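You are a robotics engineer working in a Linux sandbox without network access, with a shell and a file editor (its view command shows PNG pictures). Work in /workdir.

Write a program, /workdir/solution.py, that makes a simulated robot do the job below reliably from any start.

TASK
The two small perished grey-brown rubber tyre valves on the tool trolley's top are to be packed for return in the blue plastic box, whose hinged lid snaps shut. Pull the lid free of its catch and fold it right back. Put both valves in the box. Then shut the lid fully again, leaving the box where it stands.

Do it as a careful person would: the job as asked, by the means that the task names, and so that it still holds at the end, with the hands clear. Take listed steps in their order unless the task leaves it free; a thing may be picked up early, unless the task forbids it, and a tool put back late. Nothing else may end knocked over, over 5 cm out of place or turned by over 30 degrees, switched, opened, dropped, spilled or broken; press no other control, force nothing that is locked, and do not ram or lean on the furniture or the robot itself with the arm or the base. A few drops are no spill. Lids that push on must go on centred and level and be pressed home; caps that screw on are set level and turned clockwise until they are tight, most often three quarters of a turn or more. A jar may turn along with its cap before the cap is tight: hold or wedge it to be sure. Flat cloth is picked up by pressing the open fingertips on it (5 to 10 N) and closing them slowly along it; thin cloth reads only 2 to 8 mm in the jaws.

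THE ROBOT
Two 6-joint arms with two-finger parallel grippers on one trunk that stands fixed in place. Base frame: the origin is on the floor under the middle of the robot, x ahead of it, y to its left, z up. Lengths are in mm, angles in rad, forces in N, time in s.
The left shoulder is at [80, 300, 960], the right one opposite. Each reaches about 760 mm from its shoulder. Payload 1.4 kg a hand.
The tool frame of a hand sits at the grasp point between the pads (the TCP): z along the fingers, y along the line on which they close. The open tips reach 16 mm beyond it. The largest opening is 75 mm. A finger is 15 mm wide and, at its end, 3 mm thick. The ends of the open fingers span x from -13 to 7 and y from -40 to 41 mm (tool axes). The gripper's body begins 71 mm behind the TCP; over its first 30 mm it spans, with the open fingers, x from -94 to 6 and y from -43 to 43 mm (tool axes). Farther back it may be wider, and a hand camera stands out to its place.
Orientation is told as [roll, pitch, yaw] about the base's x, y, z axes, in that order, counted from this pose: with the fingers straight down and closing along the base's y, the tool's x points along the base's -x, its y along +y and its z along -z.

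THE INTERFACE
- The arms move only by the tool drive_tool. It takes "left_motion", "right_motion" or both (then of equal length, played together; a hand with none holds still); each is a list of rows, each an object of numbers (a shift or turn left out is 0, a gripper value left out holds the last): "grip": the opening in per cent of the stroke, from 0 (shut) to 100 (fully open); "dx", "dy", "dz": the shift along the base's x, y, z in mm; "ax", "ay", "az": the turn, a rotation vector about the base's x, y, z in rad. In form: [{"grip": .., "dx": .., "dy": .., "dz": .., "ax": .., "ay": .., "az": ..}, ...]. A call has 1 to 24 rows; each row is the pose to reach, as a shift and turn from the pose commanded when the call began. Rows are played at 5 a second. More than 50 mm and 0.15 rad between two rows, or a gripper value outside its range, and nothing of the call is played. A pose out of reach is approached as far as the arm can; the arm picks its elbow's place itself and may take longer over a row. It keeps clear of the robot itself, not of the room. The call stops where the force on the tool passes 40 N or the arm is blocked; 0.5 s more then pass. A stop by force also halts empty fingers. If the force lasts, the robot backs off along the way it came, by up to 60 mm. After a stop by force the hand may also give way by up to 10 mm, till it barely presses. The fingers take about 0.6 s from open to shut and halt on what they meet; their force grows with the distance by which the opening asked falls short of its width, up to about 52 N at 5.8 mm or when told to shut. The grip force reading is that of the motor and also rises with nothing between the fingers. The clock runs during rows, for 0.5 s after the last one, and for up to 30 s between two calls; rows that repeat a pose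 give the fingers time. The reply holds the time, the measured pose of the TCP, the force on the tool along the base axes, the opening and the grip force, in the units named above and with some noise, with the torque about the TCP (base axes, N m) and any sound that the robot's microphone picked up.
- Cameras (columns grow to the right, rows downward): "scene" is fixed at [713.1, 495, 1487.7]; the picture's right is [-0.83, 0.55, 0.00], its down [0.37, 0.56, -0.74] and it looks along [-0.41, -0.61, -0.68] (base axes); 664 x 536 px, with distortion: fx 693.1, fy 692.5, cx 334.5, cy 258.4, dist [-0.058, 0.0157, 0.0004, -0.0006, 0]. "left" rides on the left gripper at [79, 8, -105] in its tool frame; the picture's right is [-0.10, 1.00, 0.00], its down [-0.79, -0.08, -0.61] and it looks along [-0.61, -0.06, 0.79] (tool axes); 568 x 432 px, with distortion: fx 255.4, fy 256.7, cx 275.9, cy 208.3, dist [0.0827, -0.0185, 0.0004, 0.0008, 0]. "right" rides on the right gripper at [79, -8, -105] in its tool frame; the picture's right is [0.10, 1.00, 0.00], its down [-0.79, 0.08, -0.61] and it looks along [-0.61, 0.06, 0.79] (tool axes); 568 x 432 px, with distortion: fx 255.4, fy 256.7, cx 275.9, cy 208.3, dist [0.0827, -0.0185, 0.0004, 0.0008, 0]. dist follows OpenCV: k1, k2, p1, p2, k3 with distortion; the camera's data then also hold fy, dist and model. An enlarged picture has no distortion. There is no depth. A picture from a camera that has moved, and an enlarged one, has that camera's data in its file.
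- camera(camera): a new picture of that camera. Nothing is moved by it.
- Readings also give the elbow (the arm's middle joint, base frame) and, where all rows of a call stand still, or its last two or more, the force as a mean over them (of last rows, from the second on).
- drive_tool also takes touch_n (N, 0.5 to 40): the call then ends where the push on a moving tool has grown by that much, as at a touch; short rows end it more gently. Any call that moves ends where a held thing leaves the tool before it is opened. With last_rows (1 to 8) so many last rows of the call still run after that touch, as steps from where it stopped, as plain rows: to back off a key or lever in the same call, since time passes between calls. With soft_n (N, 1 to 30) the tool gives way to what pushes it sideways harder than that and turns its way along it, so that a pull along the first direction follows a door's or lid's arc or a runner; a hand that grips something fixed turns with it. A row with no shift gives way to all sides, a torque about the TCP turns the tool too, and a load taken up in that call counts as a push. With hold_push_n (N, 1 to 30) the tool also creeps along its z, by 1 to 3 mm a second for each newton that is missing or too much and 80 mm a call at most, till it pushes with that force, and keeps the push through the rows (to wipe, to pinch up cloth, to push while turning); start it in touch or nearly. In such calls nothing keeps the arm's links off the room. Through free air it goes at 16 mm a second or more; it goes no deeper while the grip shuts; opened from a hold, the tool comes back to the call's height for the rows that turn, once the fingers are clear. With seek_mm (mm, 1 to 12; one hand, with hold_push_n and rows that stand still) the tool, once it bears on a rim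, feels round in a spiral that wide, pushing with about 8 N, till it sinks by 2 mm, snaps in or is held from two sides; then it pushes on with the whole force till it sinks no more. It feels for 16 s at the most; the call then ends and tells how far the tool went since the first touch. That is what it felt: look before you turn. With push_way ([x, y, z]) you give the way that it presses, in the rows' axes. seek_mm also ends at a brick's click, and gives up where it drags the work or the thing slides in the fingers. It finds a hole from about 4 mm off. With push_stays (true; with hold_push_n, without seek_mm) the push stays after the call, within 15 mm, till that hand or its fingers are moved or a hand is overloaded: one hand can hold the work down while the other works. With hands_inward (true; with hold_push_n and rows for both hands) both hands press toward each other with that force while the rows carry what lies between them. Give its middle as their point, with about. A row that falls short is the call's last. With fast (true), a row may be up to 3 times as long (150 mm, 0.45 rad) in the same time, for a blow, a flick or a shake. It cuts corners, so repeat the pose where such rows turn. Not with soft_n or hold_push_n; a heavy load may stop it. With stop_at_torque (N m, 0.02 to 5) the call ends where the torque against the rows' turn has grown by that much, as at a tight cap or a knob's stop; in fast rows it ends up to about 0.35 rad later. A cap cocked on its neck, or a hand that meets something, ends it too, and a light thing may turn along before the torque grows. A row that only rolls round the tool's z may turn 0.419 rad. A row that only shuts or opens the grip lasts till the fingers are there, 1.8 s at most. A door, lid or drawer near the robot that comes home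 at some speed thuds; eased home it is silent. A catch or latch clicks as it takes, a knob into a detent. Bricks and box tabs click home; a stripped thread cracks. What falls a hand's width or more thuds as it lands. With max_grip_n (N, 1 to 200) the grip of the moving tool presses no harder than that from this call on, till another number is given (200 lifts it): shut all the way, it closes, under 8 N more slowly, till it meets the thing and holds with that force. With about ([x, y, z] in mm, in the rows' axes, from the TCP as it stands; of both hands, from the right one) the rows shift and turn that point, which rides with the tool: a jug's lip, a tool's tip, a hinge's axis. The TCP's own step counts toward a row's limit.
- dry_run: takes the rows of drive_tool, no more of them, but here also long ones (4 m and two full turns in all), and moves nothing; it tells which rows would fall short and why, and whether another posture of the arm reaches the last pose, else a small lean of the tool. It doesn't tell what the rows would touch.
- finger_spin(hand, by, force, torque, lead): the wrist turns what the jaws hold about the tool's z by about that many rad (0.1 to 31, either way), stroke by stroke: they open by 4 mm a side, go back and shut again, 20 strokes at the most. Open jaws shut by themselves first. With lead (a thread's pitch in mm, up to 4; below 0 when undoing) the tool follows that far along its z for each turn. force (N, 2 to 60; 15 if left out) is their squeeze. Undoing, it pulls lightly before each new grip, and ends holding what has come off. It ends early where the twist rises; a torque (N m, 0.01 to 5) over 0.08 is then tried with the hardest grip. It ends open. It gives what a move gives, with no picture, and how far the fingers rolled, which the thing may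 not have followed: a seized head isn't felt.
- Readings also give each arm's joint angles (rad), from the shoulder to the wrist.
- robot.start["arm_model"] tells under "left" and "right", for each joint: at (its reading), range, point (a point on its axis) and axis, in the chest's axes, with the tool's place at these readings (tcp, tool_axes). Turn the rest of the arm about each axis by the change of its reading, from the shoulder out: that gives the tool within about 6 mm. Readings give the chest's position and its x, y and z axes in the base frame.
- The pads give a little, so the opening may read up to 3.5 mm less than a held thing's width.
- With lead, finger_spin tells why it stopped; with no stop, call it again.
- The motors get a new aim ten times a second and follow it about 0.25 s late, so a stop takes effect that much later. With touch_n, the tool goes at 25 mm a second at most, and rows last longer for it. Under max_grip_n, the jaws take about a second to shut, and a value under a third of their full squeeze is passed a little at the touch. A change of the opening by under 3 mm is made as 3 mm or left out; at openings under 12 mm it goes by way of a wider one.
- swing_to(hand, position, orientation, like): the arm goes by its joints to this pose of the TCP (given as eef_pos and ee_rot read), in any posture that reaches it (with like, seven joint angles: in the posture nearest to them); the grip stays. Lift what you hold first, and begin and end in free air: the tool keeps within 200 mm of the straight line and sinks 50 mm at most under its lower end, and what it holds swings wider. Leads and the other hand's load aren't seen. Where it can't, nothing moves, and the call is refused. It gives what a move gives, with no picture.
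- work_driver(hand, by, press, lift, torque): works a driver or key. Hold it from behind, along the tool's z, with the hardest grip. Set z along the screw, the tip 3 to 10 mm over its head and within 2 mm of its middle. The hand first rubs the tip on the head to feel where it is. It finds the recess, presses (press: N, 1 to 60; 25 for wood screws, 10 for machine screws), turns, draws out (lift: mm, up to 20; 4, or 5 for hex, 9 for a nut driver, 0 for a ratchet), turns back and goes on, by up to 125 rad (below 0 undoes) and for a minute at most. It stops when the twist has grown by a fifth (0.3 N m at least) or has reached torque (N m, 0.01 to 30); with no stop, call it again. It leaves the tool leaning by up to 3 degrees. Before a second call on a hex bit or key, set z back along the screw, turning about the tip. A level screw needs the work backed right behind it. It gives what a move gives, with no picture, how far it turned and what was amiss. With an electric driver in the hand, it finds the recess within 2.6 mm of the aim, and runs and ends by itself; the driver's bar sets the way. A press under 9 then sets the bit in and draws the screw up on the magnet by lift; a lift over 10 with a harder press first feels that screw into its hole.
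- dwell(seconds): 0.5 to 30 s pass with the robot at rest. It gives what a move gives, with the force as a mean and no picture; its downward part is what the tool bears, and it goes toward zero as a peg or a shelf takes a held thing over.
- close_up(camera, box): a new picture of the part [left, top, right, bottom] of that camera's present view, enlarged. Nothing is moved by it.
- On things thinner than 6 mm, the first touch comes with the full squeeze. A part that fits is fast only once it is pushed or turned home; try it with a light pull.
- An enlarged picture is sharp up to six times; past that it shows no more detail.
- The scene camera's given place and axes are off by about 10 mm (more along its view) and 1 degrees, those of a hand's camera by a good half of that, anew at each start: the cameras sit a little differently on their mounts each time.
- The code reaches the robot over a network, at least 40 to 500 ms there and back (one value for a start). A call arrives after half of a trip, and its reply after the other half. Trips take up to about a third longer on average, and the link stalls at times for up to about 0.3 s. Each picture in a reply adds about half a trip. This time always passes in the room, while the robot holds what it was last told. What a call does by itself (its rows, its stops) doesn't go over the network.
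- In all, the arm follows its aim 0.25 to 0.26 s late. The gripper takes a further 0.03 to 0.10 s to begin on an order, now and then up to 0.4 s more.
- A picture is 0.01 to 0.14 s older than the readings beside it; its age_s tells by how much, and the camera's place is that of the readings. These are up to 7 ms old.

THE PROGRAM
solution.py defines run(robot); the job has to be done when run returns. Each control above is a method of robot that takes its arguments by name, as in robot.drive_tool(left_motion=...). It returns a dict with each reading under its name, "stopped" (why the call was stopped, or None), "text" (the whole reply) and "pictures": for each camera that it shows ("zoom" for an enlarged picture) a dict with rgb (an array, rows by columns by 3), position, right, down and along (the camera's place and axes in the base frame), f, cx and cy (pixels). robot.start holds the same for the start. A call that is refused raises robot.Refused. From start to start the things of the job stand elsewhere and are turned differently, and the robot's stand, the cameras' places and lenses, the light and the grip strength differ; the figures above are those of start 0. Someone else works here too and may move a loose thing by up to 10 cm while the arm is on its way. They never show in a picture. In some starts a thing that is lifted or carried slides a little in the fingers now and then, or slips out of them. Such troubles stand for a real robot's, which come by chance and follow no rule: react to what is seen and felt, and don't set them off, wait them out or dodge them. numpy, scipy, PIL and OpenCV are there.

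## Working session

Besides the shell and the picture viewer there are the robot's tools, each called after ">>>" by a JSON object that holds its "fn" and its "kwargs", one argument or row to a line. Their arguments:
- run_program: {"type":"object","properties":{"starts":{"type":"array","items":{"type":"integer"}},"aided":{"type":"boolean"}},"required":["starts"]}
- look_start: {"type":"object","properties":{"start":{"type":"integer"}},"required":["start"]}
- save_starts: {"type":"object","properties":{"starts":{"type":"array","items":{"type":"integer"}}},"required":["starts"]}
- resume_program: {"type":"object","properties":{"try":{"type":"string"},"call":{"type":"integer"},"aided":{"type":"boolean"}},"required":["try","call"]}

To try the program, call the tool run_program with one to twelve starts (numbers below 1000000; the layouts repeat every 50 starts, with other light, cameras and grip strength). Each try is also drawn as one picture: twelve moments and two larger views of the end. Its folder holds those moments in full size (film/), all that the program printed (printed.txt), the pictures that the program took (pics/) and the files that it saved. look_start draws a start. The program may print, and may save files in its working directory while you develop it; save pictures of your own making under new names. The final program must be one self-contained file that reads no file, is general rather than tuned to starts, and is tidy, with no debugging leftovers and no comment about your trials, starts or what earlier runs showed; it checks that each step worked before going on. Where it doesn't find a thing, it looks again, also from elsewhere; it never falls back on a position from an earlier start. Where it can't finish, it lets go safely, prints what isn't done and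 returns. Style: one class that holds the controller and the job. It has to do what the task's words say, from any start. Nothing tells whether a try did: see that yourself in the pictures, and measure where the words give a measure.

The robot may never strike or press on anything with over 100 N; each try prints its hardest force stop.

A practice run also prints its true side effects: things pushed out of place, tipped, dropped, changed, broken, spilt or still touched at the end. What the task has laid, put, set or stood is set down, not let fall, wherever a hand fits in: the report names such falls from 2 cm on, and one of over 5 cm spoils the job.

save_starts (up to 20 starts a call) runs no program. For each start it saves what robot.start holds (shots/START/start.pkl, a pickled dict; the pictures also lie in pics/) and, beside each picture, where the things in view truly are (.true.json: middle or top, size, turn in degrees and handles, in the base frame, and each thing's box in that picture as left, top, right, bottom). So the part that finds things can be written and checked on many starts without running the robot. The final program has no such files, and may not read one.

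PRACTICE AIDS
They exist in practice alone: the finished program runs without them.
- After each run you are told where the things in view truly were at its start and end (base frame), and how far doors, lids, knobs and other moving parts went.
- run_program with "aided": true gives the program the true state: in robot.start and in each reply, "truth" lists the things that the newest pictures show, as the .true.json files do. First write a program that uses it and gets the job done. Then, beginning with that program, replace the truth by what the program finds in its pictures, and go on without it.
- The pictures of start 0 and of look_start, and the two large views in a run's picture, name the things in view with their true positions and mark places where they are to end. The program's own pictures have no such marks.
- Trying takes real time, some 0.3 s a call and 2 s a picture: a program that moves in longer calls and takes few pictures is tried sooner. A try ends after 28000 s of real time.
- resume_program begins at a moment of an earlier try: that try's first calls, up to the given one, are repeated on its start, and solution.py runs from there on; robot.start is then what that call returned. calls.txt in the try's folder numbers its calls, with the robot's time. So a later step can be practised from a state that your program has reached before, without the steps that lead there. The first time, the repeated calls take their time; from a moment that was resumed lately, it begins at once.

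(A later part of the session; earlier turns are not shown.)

```bash
cd /workdir; cat src/40_carry.py src/50_lid.py; cat build.py; cat dev.py; echo ------; sed -n '/^def run/,$p' solution.py; head -20 solution.py | cut -c1-150; ls; ls tmp
```

```text
    # ------------------------------------------------------------------ sliding the box

    def least_tilt(self, hand, place):
        """How far the fingers have to point outward for their tips to reach a place."""
        foot = self.arm[hand]['points'][0]
        key = int(norm(place[:2] - foot[:2]) // 10 + 1) * 10, int(place[2] // 20 + 1) * 20
        if key not in self.tilts:
            at = (foot[0] + key[0], foot[1], key[1])
            self.tilts[key] = next((tilt for tilt in range(-24, 90, 3) if all(
                self.reaches(hand, pointing(at, 0, tilt, roll)) for roll in (0, 90))), 120)
        return self.tilts[key]

    def within_reach(self, hand, T, point=(2, 0, 16)):
        """The pose, tipped outward about a point of the fingers as far as the arm needs it."""
        place = apply(T, point)
        outward = turn('z', heading(place - self.arm[hand]['points'][0]))
        direction = outward[:3, :3].T @ T[:3, 2]
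        lack = self.least_tilt(hand, place) + 4 - np.degrees(np.arctan2(direction[0], -direction[2]))
        return shift(*place) @ outward @ turn('y', -max(lack, 0)) @ inv(outward) @ shift(*-place) @ T

    def prong(self, hand, spot, hold, away=0.0, up=0.0):
        """Pose of a hand whose shut fingers touch a wall of the box, and the wall's normal. A hold
        names the left hand's wall by its heading, and how far off their middles the walls are touched."""
        side, along = hold
        sign, frame = 1 if hand == LEFT else -1, flat(spot) @ turn('z', side)
        depth, length = (107, 32) if side % 180 else (73, 62)
        place, normal = apply(frame, (sign * (depth + away), along * length, 48 + up)), sign * frame[:3, 0]
        T = self.within_reach(hand, pointing(place, heading(normal) + 180, 20, sign * 90))
        slope = np.radians(20) + np.arcsin(T[:3, 2] @ normal)
        return shift(*normal * 20 * np.tan(max(slope, 0))) @ T, normal

    def can_squeeze(self, spot, hold):
        for hand in self.arm:
            (T, normal), hover = self.prong(hand, spot, hold), self.prong(hand, spot, hold, 22, 45)[0]
            if T[:3, 2] @ normal > 0.25 or self.clearance(T, box=False) < 10:
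                return False
            if not (self.reaches(hand, T, 0.04) and self.reaches(hand, hover, 0.02)):
                return False
        return True

    def box_room(self, spot):
        """How far the box would be from the things and the rim."""
        return self.on_map(self.off_low, apply(flat(spot), outline(0, 0) * 0.8)).min() - 18

    @staticmethod
    def way(start, end):
        steps = int(np.ceil(max(norm(end[:2] - start[:2]) / 14, abs(end[2] - start[2]) / 6)))
        return list(np.linspace(start, end, steps + 1)[1:])

    def stroke(self, route):
        """The hold by which the box can be slid farthest along a route, and that part of the route."""
        options = []
        for hold in itertools.product((0, 90, 180, 270), (0, 1)):
            usable = list(itertools.takewhile(lambda spot: self.can_squeeze(spot, hold), route))
            askew = abs(wrap(route[len(usable) // 2][2] + hold[0] - 85))
            options.append((len(usable) * (1 - 0.4 * hold[1]), -askew, hold, usable))
        return max(options, key=lambda option: option[:2])[2:]

    def slide(self, hold, route):
        """Takes the box between the fingertips of both hands and slides it along a route."""
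        def stage(hand, spot, force=0.0, away=0.0, up=0.0):
            T, normal = self.prong(hand, spot, hold, away, up)
            return T, -force * normal

        self.travel({hand: stage(hand, route[0], 0, 22, 60)[0] for hand in self.arm}, {LEFT: 0, RIGHT: 0})
        if not self.glance(LEFT, RIGHT):
            self.locate()
            self.travel({hand: stage(hand, route[0], 0, 22, 60)[0] for hand in self.arm})
        if not near(self.state[BOX], route[0], 14):
            return
        self.note_home()
        rows = {hand: [stage(hand, route[0], 0, *at) for at in ((22, 30), (22, 0), (14, 0), (7, 0))]
                + [stage(hand, route[0], force) for force in (0, 1.5, 3, SQUEEZE)]
                + [stage(hand, spot, SQUEEZE) for spot in route + route[-1:] * 2]
                + [stage(hand, route[-1], force) for force in (3, 1.5, 0)]
                + [stage(hand, route[-1], 0, *at) for at in ((10, 0), (22, 0), (22, 30), (22, 60))] for hand in self.arm}
        self.press(rows)
        self.suppose(route[-1], (12, 12, 8))
        if not self.glance(LEFT, RIGHT):
            self.locate()

    def bring(self, goal, pivot, tolerance):
        """Slides the box to a spot, turning it where pivot says that there is room for that."""
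        for _ in range(9):
            spot = self.state[BOX].copy()
            left_to_turn = wrap(goal[2] - spot[2])
            if near(spot, goal, tolerance):
                return True
            corners = [spot, np.r_[goal[:2], spot[2] + left_to_turn]]
            if abs(left_to_turn) > 15:
                corners[1:1] = np.r_[pivot, spot[2]], np.r_[pivot, spot[2] + left_to_turn]
            route = [spot] + [step for a, b in zip(corners, corners[1:]) for step in self.way(a, b)]
            hold, usable = self.stroke(route)
            if len(usable) < 2:
                break
            self.slide(hold, usable)
        return False

    # ------------------------------------------------------------------ the lid

    def peg(self, spot, x=-72.0, z=0.0):
        """Pose of the left hand that stands on the mat behind the box as a stop for it."""
        T = self.within_reach(LEFT, pointing(apply(flat(spot), (x, 0, z)), spot[2], 9, 180, (7, 0, 16)), (7, 0, 16))
        return shift(z=abs(T[2, 1]) * (PEG_GAP / 2 + 3)) @ T

    def pry(self, spot, x, z, tilt, gap=0.0):
        """Pose of the right hand that points at the box's front, by the tip of its lower finger."""
        return pointing(apply(flat(spot), (x, 0, z)), spot[2] + 180, tilt, -90, (2, -gap / 2, 16))

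    def under_lid(self, spot, angle):
        """Pose of the right hand on whose shut fingers the lid rests at an angle."""
        depth = min(41 + 25 * np.tan(np.radians(angle - 25)), 69)
        place = apply(flat(spot) @ swing_of(angle), (44, -np.clip(angle - 20, 0, 40), depth))
        return pointing(place, spot[2] + 180 - np.clip(angle - 20, 0, 40) / 2, 84, -90)

    def behind_lid(self, spot, angle):
        """Pose of the left hand whose shut fingers touch the lid's outside at an angle."""
        place = apply(flat(spot) @ swing_of(angle), (36, 0, 77))
        return self.within_reach(LEFT, pointing(place, spot[2], 38, 90))

    def can_work(self, spot, margin):
        """Whether both hands can get at a box that stands at this spot."""
        tips = apply(flat(spot), [(-77, -25, 0), (-77, 25, 0)])
        poses = [(LEFT, self.peg(spot)), (LEFT, self.behind_lid(spot, 115)), (RIGHT, self.under_lid(spot, 82)),
                 (RIGHT, self.pry(spot, 100, 30, 68)), (RIGHT, self.pry(spot, 45, 66, 86))]
        return self.on_map(self.off_low, tips).min() > 12 and abs(poses[0][1][2, 1]) < 0.4 - margin and all(
            self.clearance(T, fingers=False, box=False) > 0 and self.reaches(hand, T, margin) for hand, T in poses)

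    def work_spot(self):
        """The nearest spot at which the box has room to be turned and the hands can open it."""
        now, places = self.state[BOX], GRID[::2, ::2].reshape(-1, 2)
        room = self.on_map(self.off_low, places)
        costs = norm(places - now[:2], axis=1) + 8 * np.maximum(128 - room, 0)
        for index in np.argsort(np.where(room > 80, costs, np.inf))[:min(400, (room > 80).sum())]:
            for facing in (-108, -116, -124):
                if self.can_work(np.r_[places[index], facing], 0.12):
                    return np.r_[places[index], facing]
        raise Failed('there is no room to open the box')

    def present_box(self):
        """Turns the box's tab toward the right hand, unless it is within reach as it stands."""
        for _ in range(3):
            if abs(wrap(self.state[BOX][2] + 111)) < 17 and self.can_work(self.state[BOX], 0.04):
                return
            spot = self.work_spot()
            self.bring(spot, spot[:2], 14)
        raise Failed('the box could not be turned within reach of the hands')

    def stand_peg(self):
        """Puts the left fingertips on the mat behind the box and the right ones before its front."""
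        for _ in range(3):
            spot = self.state[BOX].copy()
            self.travel({LEFT: self.peg(spot, -95, 60), RIGHT: self.pry(spot, 115, 65, 60)}, {LEFT: PEG_GAP, RIGHT: 0})
            if not self.glance(LEFT, RIGHT):
                self.locate()
            elif near(self.state[BOX], spot, 14):
                break
        self.note_home()
        spot = self.state[BOX].copy()
        self.move(RIGHT, self.pry(spot, 86, 28, 68), within=2)
        self.move(LEFT, self.peg(spot, -76, 12), stride=20, within=2)
        self.press({LEFT: [(self.peg(spot, z=-2), -force * UP) for force in np.linspace(0, PEG_LOAD, 6)]})
        return spot, self.tool(LEFT)

    def lean(self, spot, peg, z, tilt, push, gap=0.0, lift=1.0, x=None):
        """Pushes the box against the peg with the right hand's lower fingertip at a height."""
        front = flat(spot)[:3, 0]
        if x is None:
            x = apply(inv(flat(spot)) @ self.tool(RIGHT), (2, -self.gap(RIGHT) / 2, 16))[0]
        return self.press({RIGHT: [(self.pry(spot, x, z, tilt, gap), lift * UP - push * front)],
                           LEFT: [(peg, 0.4 * push * front - PEG_LOAD * UP)]}, {RIGHT: gap}, rest=2)

import glob,sys
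code=''.join(open(f).read() for f in sorted(glob.glob('/workdir/src/*.py')))
open('/workdir/job.py','w').write(code)
if 'final' in sys.argv: open('/workdir/solution.py','w').write(code)
"""development wrapper: logs calls, saves pictures and truth"""
import pickle, numpy as np, cv2, traceback
from job import *
np.set_printoptions(precision=1,suppress=True,linewidth=200)
class Spy:
    def __init__(s,robot): s._r=robot; s.start=robot.start; s.Refused=robot.Refused; s.n=0; s.truth=robot.start.get('truth'); s.last=dict(robot.start); s.tag=''; s.log=[]
    def __getattr__(s,name):
        def call(**kw):
            r=getattr(s._r,name)(**kw); s.n+=1
            if name!='dry_run': s.last.update(r)
            if r.get('truth'): s.truth=r['truth']
            if name in('camera','close_up'):
                P=r['pictures']; P=P.get('zoom') or P[kw['camera']]
                nm='p%03d_%s%s'%(s.n,kw['camera'][0],s.tag)
                Q=dict(P); Q['rgb']=cv2.imencode('.png',P['rgb'][...,::-1])[1].tobytes()
                pickle.dump((Q,{k:v for k,v in s.last.items() if k not in('pictures','text')},kw),open(nm+'.pkl','wb'))
            else:
                extra=[l[:150] for l in r['text'].split('\n') if l and not l.startswith(('left_','right_','left joints','right joints','chest','clock','stops so far'))]
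                if extra or r['stopped']: print('   !! call',s.n,r['stopped'],extra)
            return r
        return call
def load(f):
    P,now,kw=pickle.load(open(f,'rb')); P['rgb']=cv2.imdecode(np.frombuffer(P['rgb'],np.uint8),1)[...,::-1].copy(); return P,now,kw
def things(truth,name): return [t for t in truth or [] if t['name']==name and 'centre' in t]
def true_spot(truth):
    b=things(truth,'lunch box')
    return np.array([*b[0]['centre'][:2],wrap(b[0]['yaw']-90)]) if b else None
def state(truth):
    b=things(truth,'lunch box'); l=things(truth,'lunch box lid')
    return 'BOX %s tilt %s LID %s'%(true_spot(truth),[t['tilt'] for t in b],[t['now'] for t in l])
def dump(s,name,**kw):
    d={k:v for k,v in s.__dict__.items() if k not in('robot','now','views','arm') and not callable(v)}; d.update(kw); pickle.dump(d,open(name,'wb'))
def chart_image(s):
    im=np.dstack([np.clip(s.off_low*2,0,255)*(s.off_low>0)+40*(s.off_low>0)]*3).clip(0,255).astype(np.uint8); im[s.off_tall<=0]=(0,0,255)
    im=cv2.resize(im,None,fx=2,fy=2,interpolation=cv2.INTER_NEAREST)
    px=lambda p:np.round(((np.array(p)[...,:2]-GRID[0,0])/CELL+.5)*2).astype(np.int32)[...,::-1]
    cv2.polylines(im,[px(apply(s.box(),outline(0,0)))],True,(255,100,0)); cv2.circle(im,px(apply(s.box(),(75,0,0))).tolist(),3,(255,100,0))
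    return im,px
import sys,contextlib
def logged(f):
    def run(robot):
        out=sys.stdout
        with open('log.txt','w') as log, contextlib.redirect_stdout(log):
            try: f(Spy(robot))
            except Exception as e:
                traceback.print_exc(limit=-3,file=log,chain=False); tb=traceback.extract_tb(e.__traceback__)[-1]; print('EXC',repr(e)[:200],tb.name,tb.lineno,file=out)
    return run
def note(*a):
    print(*a); print(*a,file=sys.__stdout__)
def trace(s,r,*names):
    """logs entry and exit of methods with the true state"""
    import functools
    for nm in names:
        def wrapf(f,nm=nm):
            def g(*a,**k):
                out=f(*a,**k); ts=true_spot(r.truth); e=None if ts is None else s.state[BOX]-ts
                if e is not None: e[2]=wrap(e[2])
                ar=[np.round(x,1).tolist() if isinstance(x,(np.ndarray,float)) and np.size(x)<4 else x if isinstance(x,(int,str,tuple)) else '.' for x in a]
                print('[%d t%d] %s%s -> %s | est err %s sd %s | %s'%(r.n,s.now['clock'],nm,ar,out if isinstance(out,(bool,int,float,np.bool_)) or (isinstance(out,np.ndarray) and out.size<4) else '',e,np.sqrt(np.diag(s.spread)[BOX]),state(r.truth))); return out
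            return g
        setattr(s,nm,wrapf(getattr(s,nm)))
def hands(s,spot):
    B=inv(flat(spot)); R=B@s.tool(RIGHT); L=B@s.tool(LEFT); n=s.now
    return 'R tip %s th %.0f gap %.1f gf %.1f F %s | L tip %s F %s'%(apply(R,(2,-s.gap(RIGHT)/2,16)),np.degrees(np.arccos(-R[2,2])),s.gap(RIGHT),n['right_gripper_force'],B[:3,:3]@n['right_wrist_force'],apply(L,(7,0,16)),B[:3,:3]@n['left_wrist_force'])
def restore(s,name):
    d=pickle.load(open(name,'rb')); s.__dict__.update(d); return d
def maker(r):
    if 'arm_model' not in r.start: r.start=dict(r.start,arm_model=pickle.load(open('/workdir/shots/0/start.pkl','rb'))['arm_model'])
    return ValvePacker(r)
------
def run(r):
    s=ValvePacker(r); trace(s,r,'survey','slide','glance','locate','work_spot','present_box','stand_peg')
    s.follow({h:s.plan(h,s.line(s.tool(h),pointing((320,y,1000),0,8))) for h,y in((LEFT,300),(RIGHT,-300))},{LEFT:0,RIGHT:0})
    s.survey(); dump(s,'s0.pkl',call=r.n); s.present_box(); dump(s,'s1.pkl',call=r.n)
    spot,peg=s.stand_peg(); dump(s,'s2.pkl',call=r.n,spot=spot,pegT=peg)
    def L(*a,**k): s.lean(spot,peg,*a,**k); print(r.n,a,hands(s,spot),state(r.truth))
    s.press({RIGHT:[(s.pry(spot,x,27,69),np.zeros(3)) for x in np.arange(80,53,-4)]})
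    for H in(3,6,8): L(27,69,H,lift=0)
    for k in (1,2,3,4): L(27+7.5*k,69+4.25*k,8,lift=1.5)
    r.camera(camera='right'); print(state(r.truth))
    for H,g in((8,0),(8,8),(12,8),(12,13),(16,13),(16,18),(21,18),(21,23),(26,23),(26,28)):
        L(60,87,H,g); r.camera(camera='right'); print('    ',state(r.truth))
        if things(r.truth,'lunch box lid')[0]['now']>1: note('open at',H,g); break
import sys; sys.path.insert(0,'/workdir')
from dev import *
@logged
def run(r):
    s=ValvePacker(r); trace(s,r,'survey','slide','glance','locate','work_spot','present_box','stand_peg')
    s.follow({h:s.plan(h,s.line(s.tool(h),pointing((320,y,1000),0,8))) for h,y in((LEFT,300),(RIGHT,-300))},{LEFT:0,RIGHT:0})
    s.survey(); dump(s,'s0.pkl',call=r.n); s.present_box(); dump(s,'s1.pkl',call=r.n)
    spot,peg=s.stand_peg(); dump(s,'s2.pkl',call=r.n,spot=spot,pegT=peg)
    def L(*a,**k): s.lean(spot,peg,*a,**k); print(r.n,a,hands(s,spot),state(r.truth))
    s.press({RIGHT:[(s.pry(spot,x,27,69),np.zeros(3)) for x in np.arange(80,53,-4)]})
    for H in(3,6,8): L(27,69,H,lift=0)
    for k in (1,2,3,4): L(27+7.5*k,69+4.25*k,8,lift=1.5)
    r.camera(camera='right'); print(state(r.truth))
    for H,g in((8,0),(8,8),(12,8),(12,13),(16,13),(16,18),(21,18),(21,23),(26,23),(26,28)):
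        L(60,87,H,g); r.camera(camera='right'); print('    ',state(r.truth))
        if things(r.truth,'lunch box lid')[0]['now']>1: note('open at',H,g); break
__pycache__
build.py
dev.py
job.py
kit.py
lib.py
pics
plan_test.py
runs
shots
solution.py
src
start0
tmp
vis.py
c1.py
c2.py
cache.py
cal.py
cal2.py
ekf.py
err.pkl
err.py
err2.py
err3.py
fr2.py
fric.py
kp.py
m.png
m0.png
m1.png
mont.py
off.py
ov.py
s25b.pkl
s25c.pkl
s31.pkl
s32.pkl
s34.pkl
s35.pkl
shape.py
shape2.py
smoke
smoke.py
state.pkl
state25.pkl
state25b.pkl
states.pkl
t1.py
t2.py
t3.py
tab.py
v1.py
v2.py
v3.py
v4.py
v5.py
v6.py
```

View /workdir/start0/pics/000_scene.png

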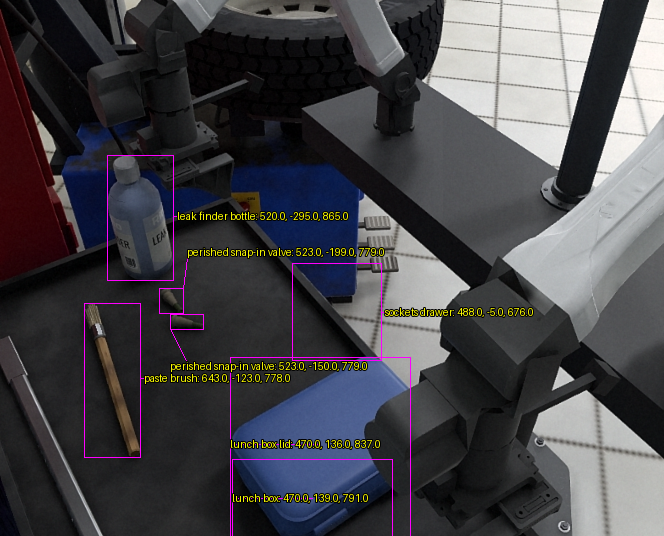

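```bash
cd /workdir; ls runs | tail -30 | tr '\n' ' '; ls runs/042* ; ls runs/042*/* | head -80 | tr '\n' ' '; cat tmp/mont.py; cat tmp/v5.py
```

```text
036_start55 036_start57 036_start59 036_start60 036_start61 036_start63 036_start66 036_start79 037_start100 037_start102 037_start103 037_start105 037_start109 037_start110 037_start113 037_start116 037_start122 037_start129 038_start150 038_start153 038_start155 038_start159 038_start166 039_start57 039_start60 039_start63 039_start79 040_start57 041_start57 042_start57 calls.txt
film
film.png
log.txt
obs.pkl
p004_l.pkl
p007_l.pkl
p009_l.pkl
p011_l.pkl
p013_l.pkl
p015_l.pkl
p017_l.pkl
p020_r.pkl
p022_r.pkl
p024_r.pkl
p026_l.pkl
p027_r.pkl
p030_l.pkl
p031_r.pkl
p033_l.pkl
p034_r.pkl
p037_l.pkl
p038_r.pkl
p040_l.pkl
p041_r.pkl
p043_l.pkl
p044_r.pkl
p046_l.pkl
p047_r.pkl
p049_l.pkl
p050_r.pkl
p052_l.pkl
p053_r.pkl
p055_l.pkl
p056_r.pkl
p058_l.pkl
p059_r.pkl
p061_l.pkl
p062_r.pkl
p064_l.pkl
p065_r.pkl
p079_r.pkl
p081_r.pkl
p083_r.pkl
p085_r.pkl
p087_r.pkl
p089_r.pkl
p091_r.pkl
p093_r.pkl
p095_r.pkl
p097_r.pkl
p099_r.pkl
pics
printed.txt
s0.pkl
s1.pkl
s2.pkl
solution.py
runs/042_start57/calls.txt runs/042_start57/film.png runs/042_start57/log.txt runs/042_start57/obs.pkl runs/042_start57/p004_l.pkl runs/042_start57/p007_l.pkl runs/042_start57/p009_l.pkl runs/042_start57/p011_l.pkl runs/042_start57/p013_l.pkl runs/042_start57/p015_l.pkl runs/042_start57/p017_l.pkl runs/042_start57/p020_r.pkl runs/042_start57/p022_r.pkl runs/042_start57/p024_r.pkl runs/042_start57/p026_l.pkl runs/042_start57/p027_r.pkl runs/042_start57/p030_l.pkl runs/042_start57/p031_r.pkl runs/042_start57/p033_l.pkl runs/042_start57/p034_r.pkl runs/042_start57/p037_l.pkl runs/042_start57/p038_r.pkl runs/042_start57/p040_l.pkl runs/042_start57/p041_r.pkl runs/042_start57/p043_l.pkl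 runs/042_start57/p044_r.pkl runs/042_start57/p046_l.pkl runs/042_start57/p047_r.pkl runs/042_start57/p049_l.pkl runs/042_start57/p050_r.pkl runs/042_start57/p052_l.pkl runs/042_start57/p053_r.pkl runs/042_start57/p055_l.pkl runs/042_start57/p056_r.pkl runs/042_start57/p058_l.pkl runs/042_start57/p059_r.pkl runs/042_start57/p061_l.pkl runs/042_start57/p062_r.pkl runs/042_start57/p064_l.pkl runs/042_start57/p065_r.pkl runs/042_start57/p079_r.pkl runs/042_start57/p081_r.pkl runs/042_start57/p083_r.pkl runs/042_start57/p085_r.pkl runs/042_start57/p087_r.pkl runs/042_start57/p089_r.pkl runs/042_start57/p091_r.pkl runs/042_start57/p093_r.pkl runs/042_start57/p095_r.pkl runs/042_start57/p097_r.pkl runs/042_start57/p099_r.pkl runs/042_start57/printed.txt runs/042_start57/s0.pkl runs/042_start57/s1.pkl runs/042_start57/s2.pkl runs/042_start57/solution.py  runs/042_start57/film: 00_0s.png 01_11s.png 02_27s.png 03_43s.png 04_67s.png 05_84s.png 06_98s.png 07_118s.png 08_135s.png 09_153s.png 10_171s.png 11_181s.png  runs/042_start57/pics: 000_left.json 000_left.png 000_right.json 000_right.png 000_scene.json 000_scene.png 005_left.json 005_left.png import cv2, numpy as np, sys
def montage(files, cols, scale, out, labels=None):
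    ims=[]
    for i,f in enumerate(files):
        im=cv2.imread(f) if isinstance(f,str) else f.copy()
        im=cv2.resize(im,None,fx=scale,fy=scale,interpolation=cv2.INTER_AREA if scale<1 else cv2.INTER_CUBIC)
        if labels: cv2.putText(im,str(labels[i]),(5,20),cv2.FONT_HERSHEY_SIMPLEX,0.6,(0,255,255),2)
        ims.append(im)
    h=max(i.shape[0] for i in ims); w=max(i.shape[1] for i in ims)
    rows=(len(ims)+cols-1)//cols
    M=np.zeros((rows*h,cols*w,3),np.uint8)
    for k,im in enumerate(ims):
        r,c=divmod(k,cols); M[r*h:r*h+im.shape[0],c*w:c*w+im.shape[1]]=im
    cv2.imwrite(out,M)
if __name__=='__main__':
    out=sys.argv[1]; cols=int(sys.argv[2]); sc=float(sys.argv[3]); fs=sys.argv[4:]
    montage(fs,cols,sc,out,[f.replace('/pics','')[-26:] for f in fs])
from off import *
d=sys.argv[1]; s=ValvePacker(start_of(d)); restore(s,d+'/'+sys.argv[2]); ims=[]
for n in sys.argv[3:]:
    f=glob.glob(d+'/p%03d_*.pkl'%int(n))[0]; P,now,kw=load(f); s.now.update(now); v=s.view_from(kw['camera'],P); ts=true_spot(now['truth'])
    im=draw(s,v,flat(ts if ts is not None else s.state[BOX]),lid=([t['now'] for t in things(now['truth'],'lunch box lid')]+[0])[0]); im[v['hidden']]=im[v['hidden']]*.7+(0,30,0); ims.append(label(im,n))
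sheet(ims,4,scale=.8)
```

```bash
cd /workdir/tmp; cat off.py; tail -42 ../runs/042_start57/log.txt | cut -c1-230; python v5.py ../runs/042_start57 s2.pkl 64 65 79 85 91 99
```

```text
import sys; sys.path.insert(0,'/workdir')
from dev import *
class Fake:
    Refused=RuntimeError
    def __init__(s,n=0): s.start=pickle.load(open(f'/workdir/shots/{n}/start.pkl','rb'))
import glob,json,os,time
def start_of(d):
    """robot.start stand-in for a run folder"""
    n=int(d.split('start')[-1])%50; return Fake(n)
def scene_of(f):
    d=os.path.dirname(f); s=ValvePacker(start_of(d)); P,now,kw=load(f); s.now.update(now)
    return s,s.view_from(kw['camera'],P),now
def draw(s,view,B,edge=None,lid=0,k=1):
    im=cv2.resize(view['rgb'][...,::-1],None,fx=k,fy=k,interpolation=cv2.INTER_CUBIC)
    for p in box_parts(lid):
        u=s.project(view,apply(B,p)); h=cv2.convexHull(np.clip((u+.5)*k*16-8,-1e5,1e5).astype(np.int32)); cv2.polylines(im,[h],True,(0,255,255),1,cv2.LINE_AA,4)
    for u in edge if edge is not None else []: cv2.circle(im,tuple(np.round((u+.5)*k-.5).astype(int).tolist()),0,(0,0,255),-1)
    return im
def sheet(ims,cols,path='/workdir/tmp/m.png',scale=1):
    h=max(i.shape[0] for i in ims); w=max(i.shape[1] for i in ims); rows=-(-len(ims)//cols); M=np.zeros((rows*h,cols*w,3),np.uint8)
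    for k,i in enumerate(ims): M[k//cols*h:k//cols*h+i.shape[0],k%cols*w:k%cols*w+i.shape[1]]=i if i.ndim==3 else i[...,None]
    cv2.imwrite(path,cv2.resize(M,None,fx=scale,fy=scale,interpolation=cv2.INTER_AREA))
def label(im,t): im=np.ascontiguousarray(im); cv2.putText(im,str(t),(4,20),0,0.6,(0,255,0),2); return im
def views_of(d,s=None):
    s=s or ValvePacker(start_of(d)); V=[]
    for f in sorted(glob.glob(d+'/p*.pkl')):
        P,now,kw=load(f)
        if kw['camera']=='scene' or 'box' in kw: continue
        s.now.update(now); v=s.view_from(kw['camera'],P); v['truth']=now.get('truth'); v['file']=f; V.append(v)
    return s,V
[44 t97] glance['left', 'right'] -> True | est err [24.7  4.8  1.6] sd [3.5 3.3 0.5] | BOX [480. 208. -95.] tilt [0] LID [-0.0]
[44 t97] slide[(180, 0), '.'] ->  | est err [24.7  4.8  1.6] sd [3.5 3.3 0.5] | BOX [480. 208. -95.] tilt [0] LID [-0.0]
[47 t101] glance['left', 'right'] -> True | est err [23.4  4.7  1.5] sd [3.4 3.2 0.5] | BOX [480. 208. -95.] tilt [0] LID [-0.0]
[50 t108] glance['left', 'right'] -> True | est err [25.5  3.1  1.7] sd [3.5 3.2 0.5] | BOX [481. 210. -98.] tilt [0] LID [-0.0]
[50 t108] slide[(180, 0), '.'] ->  | est err [25.5  3.1  1.7] sd [3.5 3.2 0.5] | BOX [481. 210. -98.] tilt [0] LID [-0.0]
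[53 t111] glance['left', 'right'] -> True | est err [24.3  3.3  1.6] sd [3.3 3.1 0.5] | BOX [481. 210. -98.] tilt [0] LID [-0.0]
[56 t118] glance['left', 'right'] -> True | est err [10.9  3.6  1. ] sd [3.5 3.1 0.6] | BOX [ 481.  211. -101.] tilt [0] LID [-0.0]
[56 t118] slide[(180, 0), '.'] ->  | est err [10.9  3.6  1. ] sd [3.5 3.1 0.6] | BOX [ 481.  211. -101.] tilt [0] LID [-0.0]
[59 t121] glance['left', 'right'] -> True | est err [11.   5.2  1.6] sd [3.3 3.  0.5] | BOX [ 481.  211. -101.] tilt [0] LID [-0.0]
[62 t128] glance['left', 'right'] -> True | est err [25.7  2.3  1.8] sd [3.3 3.  0.5] | BOX [ 492.  212. -103.] tilt [0] LID [-0.0]
[62 t128] slide[(180, 0), '.'] ->  | est err [25.7  2.3  1.8] sd [3.3 3.  0.5] | BOX [ 492.  212. -103.] tilt [0] LID [-0.0]
[62 t128] present_box[] ->  | est err [25.7  2.3  1.8] sd [3.3 3.  0.5] | BOX [ 492.  212. -103.] tilt [0] LID [-0.0]
[65 t134] glance['left', 'right'] -> True | est err [23.7  2.5  1.9] sd [3.1 2.9 0.4] | BOX [ 492.  212. -103.] tilt [0] LID [-0.0]
[70 t144] stand_peg[] ->  | est err [23.7  2.5  1.9] sd [3.1 2.9 0.4] | BOX [ 492.  212. -103.] tilt [0] LID [-0.0]
72 (27, 69, 3) R tip [54.  -3.6 25.5] th 70 gap 0.0 gf 45.8 F [-0.7  1.6 -2. ] | L tip [-76.7  -3.2 -14.3] F [-1.8 -0.2 21.7] BOX [ 494.  225. -101.] tilt [0] LID [-0.0]
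73 (27, 69, 6) R tip [50.9 -4.  24.2] th 69 gap 0.0 gf 46.2 F [ 8.8 -5.1  1.3] | L tip [-76.5  -3.1 -15. ] F [-0.7 -4.1 23.5] BOX [ 493.  228. -103.] tilt [0] LID [-0.0]
74 (27, 69, 8) R tip [49.5 -3.7 21.3] th 69 gap 0.0 gf 46.1 F [11.2 -4.7  2.2] | L tip [-76.2  -3.4 -13.9] F [-2.9 -2.4 19.8] BOX [ 493.  228. -103.] tilt [1] LID [-0.0]
75 (34.5, 73.25, 8) R tip [50.1 -1.  31.8] th 73 gap 0.0 gf 45.5 F [ 8.2 -0.3  0.7] | L tip [-76.   -3.6 -15.4] F [-1.6 -2.1 23.5] BOX [ 493.  228. -103.] tilt [1] LID [-0.0]
76 (42.0, 77.5, 8) R tip [50.1 -1.1 34.8] th 76 gap 0.0 gf 46.1 F [ 6.2  1.2 -0.6] | L tip [-75.9  -3.5 -15.2] F [-2.4 -4.2 24.8] BOX [ 492.  229. -103.] tilt [2] LID [-0.0]
77 (49.5, 81.75, 8) R tip [50.2  0.3 48.5] th 82 gap 0.0 gf 45.9 F [8.7 0.6 0.6] | L tip [-75.9  -3.5 -14.1] F [-4.8 -0.1 20.2] BOX [ 492.  227. -103.] tilt [8] LID [-0.0]
78 (57.0, 86.0, 8) R tip [49.5  1.  61. ] th 87 gap 0.0 gf 46.0 F [10.7 -4.3  2.3] | L tip [-76.1  -3.3 -15.1] F [-1.5 -4.2 25. ] BOX [ 492.  226. -103.] tilt [13] LID [-0.0]
BOX [ 492.  226. -103.] tilt [13] LID [-0.0]
80 (60, 87, 8, 0) R tip [49.7  0.9 59.9] th 87 gap 0.0 gf 45.8 F [11.3 -3.3  2.2] | L tip [-75.9  -2.9 -13.8] F [-3.6 -2.6 19. ] BOX [ 492.  226. -103.] tilt [13] LID [-0.0]
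     BOX [ 492.  226. -103.] tilt [13] LID [-0.0]
82 (60, 87, 8, 8) R tip [49.5  1.6 56.5] th 87 gap 8.1 gf 0.4 F [ 5.5  1.8 -4.2] | L tip [-76.2  -3.3 -15.2] F [-1.5 -3.2 24.3] BOX [ 493.  226. -103.] tilt [11] LID [-0.0]
     BOX [ 493.  226. -103.] tilt [11] LID [-0.0]
84 (60, 87, 12, 8) R tip [48.9  1.  57.1] th 87 gap 8.1 gf 0.1 F [ 9.7  0.9 -2.9] | L tip [-75.2  -3.6 -15.4] F [-5.2 -2.2 24. ] BOX [ 493.  226. -103.] tilt [11] LID [-0.0]
     BOX [ 493.  226. -103.] tilt [11] LID [-0.0]
86 (60, 87, 12, 13) R tip [49.   1.  55.3] th 87 gap 12.8 gf 0.2 F [10.3 -0.3 -2.3] | L tip [-75.2  -3.1 -13.9] F [-3.9 -1.7 20.6] BOX [ 493.  226. -103.] tilt [12] LID [-0.0]
     BOX [ 493.  226. -103.] tilt [12] LID [-0.0]
88 (60, 87, 16, 13) R tip [47.8  0.8 55.7] th 87 gap 12.8 gf 0.0 F [18.  -4.2  0.8] | L tip [-74.5  -3.5 -14.9] F [-5.9 -3.2 23.8] BOX [ 493.  226. -102.] tilt [12] LID [-0.0]
     BOX [ 493.  226. -102.] tilt [12] LID [-0.0]
90 (60, 87, 16, 18) R tip [47.5  1.5 55.2] th 87 gap 17.7 gf 0.2 F [14.6 -0.5 -2.7] | L tip [-74.8  -3.2 -13.5] F [-6.3 -1.1 18.8] BOX [ 493.  227. -102.] tilt [12] LID [-0.0]
     BOX [ 493.  227. -102.] tilt [12] LID [-0.0]
92 (60, 87, 21, 18) R tip [46.7  0.9 55. ] th 87 gap 18.0 gf 0.6 F [13.5  5.4 -4.9] | L tip [-73.2  -4.  -15.1] F [-9.3 -3.5 22.4] BOX [ 493.  227. -102.] tilt [12] LID [-0.0]
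     BOX [ 493.  227. -102.] tilt [12] LID [-0.0]
94 (60, 87, 21, 23) R tip [46.5  1.2 53.9] th 87 gap 22.9 gf 0.0 F [13.6  4.8 -5.2] | L tip [-73.8  -3.5 -13.3] F [-8.9 -2.4 18.9] BOX [ 494.  227. -102.] tilt [12] LID [-0.0]
     BOX [ 494.  227. -102.] tilt [12] LID [-0.0]
96 (60, 87, 26, 23) R tip [44.6  1.  54.6] th 86 gap 22.9 gf 0.3 F [20.6  2.9 -3.7] | L tip [-72.8  -4.7 -15.5] F [-10.9  -3.8  22.8] BOX [ 494.  228. -102.] tilt [12] LID [-0.0]
     BOX [ 494.  228. -102.] tilt [12] LID [-0.0]
98 (60, 87, 26, 28) R tip [42.2  1.8 54.2] th 86 gap 27.0 gf 0.0 F [22.1  0.6 -2.2] | L tip [-75.5  -3.2 -13.2] F [-10.4  -2.7  19.8] BOX [ 495.  230. -102.] tilt [12] LID [0.1]
     BOX [ 495.  230. -102.] tilt [12] LID [0.1]
```

View /workdir/runs/042_start57/film.png

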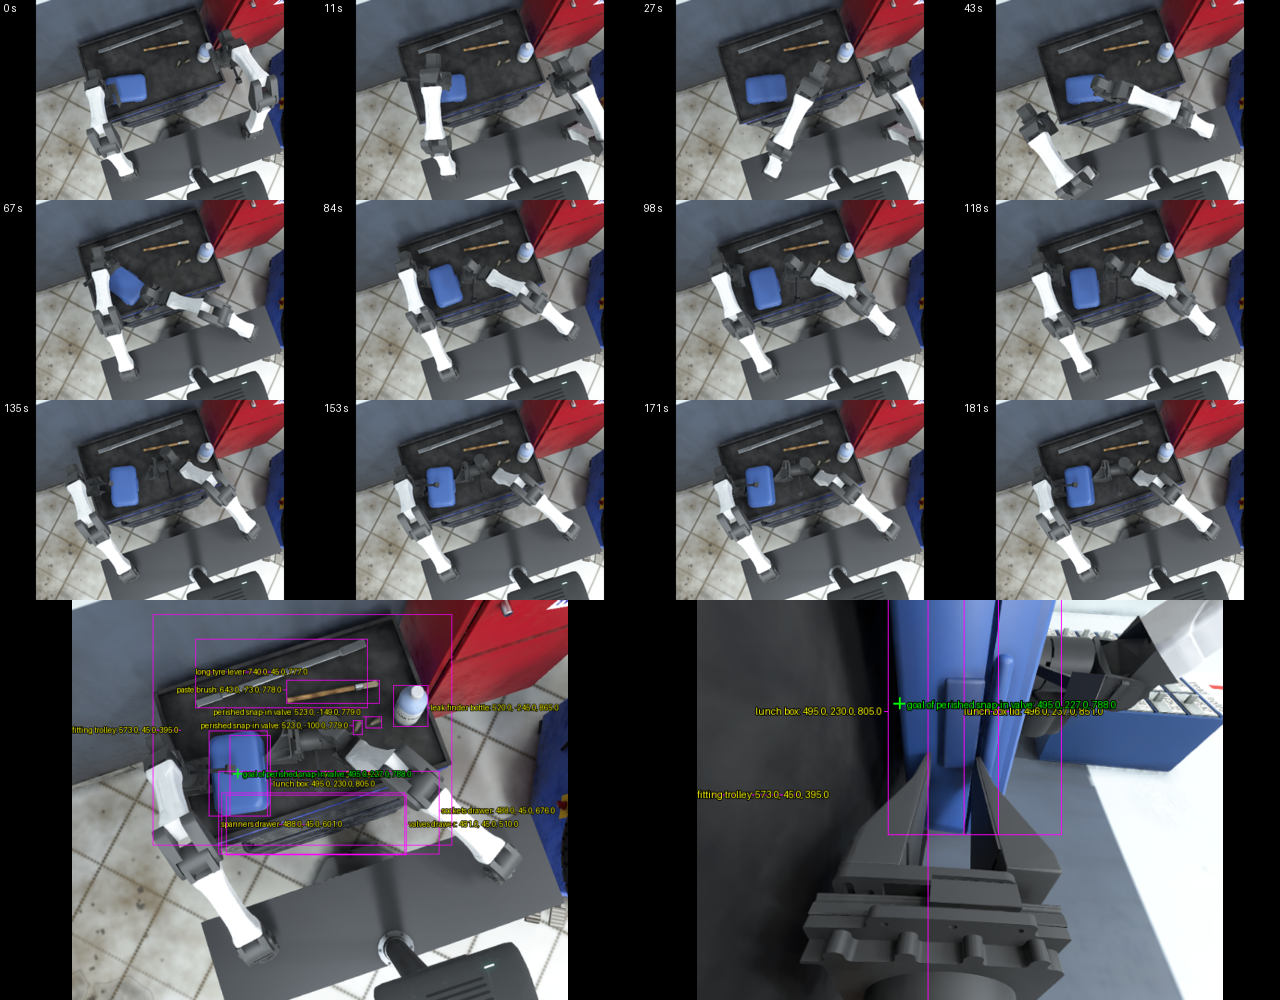

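```bash
cd /workdir/runs; for d in 0[0-3]*; do n=${d%%_*}; if [ "$n" != "$last" ]; then mx=$(cat $d/printed.txt $d/log.txt 2>/dev/null | grep -o "LID \[[-0-9.]*" | sed 's/LID \[//' | sort -g | tail -1); echo "$d lines $(wc -l < $d/solution.py) calls $(wc -l < $d/calls.txt) maxlid $mx | $(grep -m2 '^ *#' $d/solution.py | tr '\n' ' ' | cut -c1-140)"; fi; last=$n; done
```

```text
002_start1 lines  calls  maxlid  | 
004_start5 lines 23 calls 21 maxlid  |     # right hand looks from the side 
005_start5 lines 14 calls 9 maxlid  | 
006_start5 lines 14 calls 26 maxlid  | 
007_start1 lines 12 calls 5 maxlid  | 
008_start5 lines 20 calls 34 maxlid  | 
009_start25 lines 19 calls 61 maxlid  |     # the left hand as the right camera sees it 
010_start25 lines 18 calls 33 maxlid  | 
011_start25 lines 18 calls 33 maxlid  | 
012_start25 lines 18 calls 27 maxlid  | 
013_start25 lines 11 calls 43 maxlid  | 
014_start25 lines 16 calls 64 maxlid  | 
015_start25 lines 12 calls 69 maxlid  | 
016_start25 lines 12 calls 46 maxlid  | 
017_start25 lines 16 calls 52 maxlid  | 
018_start25 lines 14 calls 71 maxlid  | 
019_start25 lines 15 calls 75 maxlid  | 
020_start25 lines 15 calls 59 maxlid  | 
021_start25 lines 14 calls 36 maxlid  | 
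022_start25 lines 13 calls 59 maxlid  | 
023_start25 lines 10 calls 56 maxlid  | 
024_start2 lines 13 calls 30 maxlid  | 
025_start2 lines 14 calls 32 maxlid  | 
026_start2 lines 13 calls 60 maxlid  | 
027_start25 lines 16 calls 26 maxlid  | 
028_start25 lines 16 calls 31 maxlid  | 
029_start25 lines 14 calls 38 maxlid  | 
030_start25 lines 15 calls 38 maxlid  | 
031_start25 lines 21 calls 44 maxlid  | 
032_start25 lines 16 calls 56 maxlid  | 
033_start25 lines 10 calls 40 maxlid  | 
034_start25 lines 16 calls 72 maxlid  | 
035_start25 lines 17 calls 134 maxlid  | 
036_start50 lines 17 calls 21 maxlid  | 
037_start100 lines 17 calls 20 maxlid  | 
038_start150 lines 18 calls 35 maxlid  | 
039_start57 lines 7 calls 13 maxlid  | bash: 002_start1/solution.py: No such file or directory
bash: 002_start1/calls.txt: No such file or directory
grep: 002_start1/solution.py: No such file or directory
```

```bash
cd /workdir/runs; for d in 021_start25 023_start25 026_start2 030_start25 033_start25 034_start25 035_start25; do echo "== $d"; tail -n +3 $d/solution.py | cut -c1-210 | tail -13; done; tail -14 035_start25/printed.txt | cut -c1-200
```

```text
== 021_start25
def run(robot):
    s=Lab(robot); h='right'; s.v=False
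    for name,R,dirs in(('vert',rz(0),(1,)),('lean+',rx(30),(1,-1))):
      for sg in dirs:
        T=tr(385,-120,800)@R@DOWN@tr(-2,0,-16); s.joint(h,tr(0,0,40)@T,gap=0); s.line(h,tr(0,0,-31)@T,step=15); s.shift(h,(0,0,-5),tag='touch')
        q=s.q(h); p=app(s.tool(h),[2,0,16]); L=s.fk(h,q); t=unit(np.cross([0,0,1],p-[60,-300,0]))*sg
        for N,F in((14,0),(14,3),(14,5),(14,7),(14,9),(14,11),(14,13),(14,15),(14,17)):
            Ta,_=loaded(s,h,q,F*t-[0,0,N],p); e=twist(L,Ta); L=Ta; s.shift(h,e[:3],e[3:],step=10,hold=3)
            f=np.array(s.last[h+'_wrist_force']); m=app(s.tool(h),[2,0,16])-p
            print(name,sg,N,F,'read N %.1f T %.1f'%(f[2],-f@t),'moved %.1f %.1f'%(m@t,m[2]))
            if m@t>35: break
        e=twist(L,tr(0,0,40)@s.fk(h,s.q(h))); s.shift(h,e[:3],e[3:])
== 023_start25
def run(robot):
    s=Lab(robot); h='left'; g='right'
    C=H(Rot.from_euler('xyz',rad([-.15,-.8,-111.1])).as_matrix(),[457.2,164,778])
    s.line(g,C@brace(0,45,65,-90,70,-20),tag='b1'); C=s.see(g,C,'r0',True)
    T=C@brace(0,25,65,-90,15,-20); s.line(g,T,step=15,tag='b2'); s.settle(g,T); C=s.see(g,C,'r1',True)
    T=C@brace(0,23,65,-90,1,-20); s.line(g,T,step=8,tag='b3'); s.settle(g,T,tries=2); C=s.see(g,C,'r2',True)
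    s.watch('scene',app(C,[70,0,30]),'w0',50)
    print(C.tolist())
== 026_start2
def run(robot):
    s=Lab(robot); h='left'
    for k in range(3):
        s.shift(h,(0,12,0),step=6,tag='pull')
    s.watch('scene',[450,330,800],'w0',70)
    s.shift(h,(0,-8,0),step=6,tag='back')
    T=s.tool(h); L=T; p=app(T,[4,0,8])
    for Hh,F in((4,0),(8,0),(8,2),(8,4),(12,4),(12,6),(16,6),(16,8),(20,8),(20,10),(22,12)):
        Ta=press(s,h,T,[(p,[0,Hh,F])]); e=twist(L,Ta); L=Ta; r=s.shift(h,e[:3],e[3:],step=8,hold=2)
        m=twist(T,s.tool(h)); print(Hh,F,'read',s.last[h+'_wrist_force'],'moved',m[:3],np.degrees(m[3:]),s.gap(h)); s.watch('scene',[450,330,800],'w%d_%d'%(Hh,F),70)
        if r['stopped'] or m[2]>25 or s.thing('lunch box lid')[0]['now']>4: break
== 030_start25
def run(robot):
    s=Lab2(robot); h='left'; g='right'; B,C,s.off=pickle.load(open('/workdir/tmp/state25.pkl','rb'))
    log=pickle.load(open('/workdir/runs/028_start25/log.pkl','rb'))
    for l in log: s.aim[l[0]]=l[2]
    P0=tr(0,0,-2)@s.tool(h); pp=app(P0,TIP); n=C[:3,0]; up=np.array([0,0,1.])
    s.act({h:[(P0,[(pp,-P*up)]) for P in(0,5,10,15,20)]},tag='peg')
    def work(x,z,th,al,Hh,V,gp=0):
        Bx=C@tr(-60+44*np.sin(rad(al))-5*min(al,1),0,0)@ry(-al)@tr(60,0,0)
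        T=Bx@wallpose([x,0,z],0,th+al,90,(2,-gp/2,16)); return T,[(app(T,[2,-gp/2,16]),-Hh*n+V*up)]
    s.go(g,work(78,27,70,0,0,0)[0],gap=0,tol=1.2,tag='near'); C=s.see(g,C,'r3',True)
    s.act({g:[work(x,27,70,0,0,0) for x in(74,70,66,63)]+[work(63,27,70,0,Hh,0) for Hh in(2,4,6)]},tag='in'); s.see(g,C,'r4',True); s.status()
    s.act({g:[work(68,27,70+16*k/8,14*k/8,6,1.5) for k in range(1,9)]},tag='lift'); s.pic(g,'r5'); s.status()
    s.save('/workdir/tmp/s25b.pkl',C=C,P0=P0)
== 033_start25
def run(robot):
    s=Lab2(robot); h='left'; g='right'; B,C,s.off=pickle.load(open('/workdir/tmp/state25.pkl','rb'))
    for l in pickle.load(open('/workdir/runs/028_start25/log.pkl','rb')): s.aim[l[0]]=l[2]
    s.go(g,tr(-15,-40,20)@s.tool(g))
    s.go(h,B@wallpose([-85,0,40],180,6,0),gap=60)
    s.go(h,B@wallpose([-80,58,36],180,5,0),tol=1.5); s.pic(h,'k0')
    s.go(h,B@wallpose([-65,58,36],180,5,0),step=5,tag='in'); s.pic(h,'k1'); s.status()
    s.shift(h,gap=0,hold=3,tag='grip'); s.pic(h,'k2'); s.status()
== 034_start25
    s=Lab2(robot,'/workdir/tmp/s32.pkl'); h='left'; g='right'; C=s.C; P0=s.tool(h)
    pp=app(P0,TIP); n=C[:3,0]; up=np.array([0,0,1.])
    peg=lambda P,Hh:(P0,[(pp,Hh*n-P*up)])
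    tip=lambda:app(inv(C)@s.tool(g),[2,-s.gap(g)/2,16])
    def work(x,z,th,Hh,V,gp=0):
        T=C@wallpose([x,0,z],0,th,90,(2,-gp/2,16)); return T,[(app(T,[2,-gp/2,16]),-Hh*n+V*up)]
    snd=lambda r:print([l for l in r['text'].split('\n') if not l.startswith(('left','right','chest','clock'))])
    r=s.act({g:[work(tip()[0],60,87,12,1.,26)]},gap=26,hold=3,tag='open'); snd(r); s.pic(g,'o1'); s.status()
    r=s.act({g:[work(tip()[0],60,87,8,1.,gp) for gp in(20,14,8,0)],h:[peg(25,3)]},gap=0,hold=3,tag='shut'); snd(r); s.pic(g,'o2'); s.status()
    for k in range(1,4): s.act({g:[work(tip()[0],60-33*k/3,87-20*k/3,6,1)]},hold=1,tag='down')
    s.act({g:[work(tip()[0],27,67,0,0)],h:[peg(0,0)]},hold=1,tag='off'); s.go(g,work(80,27,67,0,0)[0],tol=2); s.pic(g,'o3'); s.status()
    s.go(h,tr(*(-15*n+120*up))@s.tool(h)); s.go(h,tr(-80,120,30)@s.tool(h)); s.watch('scene',app(C,[0,0,60]),'o4',110)
    s.save('/workdir/tmp/s34.pkl',C=C)
== 035_start25
    s.status(('right','a0')); print('tip',app(inv(C)@s.tool(g),[2,0,16]))
    W=lambda x,z,th:C@wallpose([x,0,z],0,th,90,(2,0,16))
    s.go(g,W(150,70,62),tol=2)
    B=s.see(g,C,'a1'); print(inv(C)@B, s.true_box())
    s.go(g,W(80,35,66),tol=1.5); s.pic(g,'a2'); s.status()
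    s.go(g,W(68,35,66),tol=1.5); s.pic(g,'a3'); s.status()
    for z in(45,55,65):
        s.go(g,W(68,z,66),tol=1.5); s.pic(g,'b%d'%z); s.status()
    s.go(g,W(45,62,66),tol=1.5); s.pic(g,'a4'); s.status()
    for a in(25,40,55,70,85,95,105):
        s.go(g,W(-71+115*np.cos(rad(a)),44+115*np.sin(rad(a)),70),tol=3); s.status(('scene','c%d'%a))
    s.go(g,W(0,200,60),tol=3); s.status((g,'d'))
    s.save('/workdir/tmp/s35.pkl',C=C)
      BOX [([446.0, 190.0, 792.0], -17.0, 0)] LID [(2.6, [[425.0, 122.0, 827.0]])]
      BOX [([449.0, 198.0, 792.0], -16.0, 0)] LID [(2.6, [[429.0, 130.0, 827.0]])]
      BOX [([450.0, 199.0, 792.0], -16.0, 0)] LID [(2.6, [[430.0, 131.0, 827.0]])]
      BOX [([450.0, 200.0, 792.0], -16.0, 0)] LID [(4.1, [[430.0, 131.0, 831.0]])]
      BOX [([450.0, 200.0, 792.0], -16.0, 0)] LID [(9.2, [[432.0, 133.0, 843.0]])]
      BOX [([456.0, 219.0, 792.0], -12.0, 0)] LID [(6.8, [[442.0, 151.0, 837.0]])]
      BOX [([457.0, 223.0, 792.0], -12.0, 0)] LID [(19.6, [[443.0, 163.0, 868.0]])]
      BOX [([459.0, 228.0, 792.0], -11.0, 0)] LID [(31.7, [[450.0, 181.0, 895.0]])]
      BOX [([461.0, 231.0, 792.0], -10.0, 0)] LID [(42.1, [[455.0, 201.0, 915.0]])]
      BOX [([461.0, 231.0, 792.0], -10.0, 0)] LID [(53.0, [[459.0, 221.0, 932.0]])]
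      BOX [([461.0, 231.0, 792.0], -10.0, 0)] LID [(63.0, [[463.0, 242.0, 945.0]])]
      BOX [([461.0, 231.0, 792.0], -10.0, 0)] LID [(71.7, [[467.0, 262.0, 952.0]])]
      BOX [([462.0, 230.0, 792.0], -10.0, 0)] LID [(104.9, [[482.0, 342.0, 951.0]])]
      BOX [([462.0, 230.0, 792.0], -10.0, 0)] LID [(104.8, [[482.0, 342.0, 951.0]])]
```

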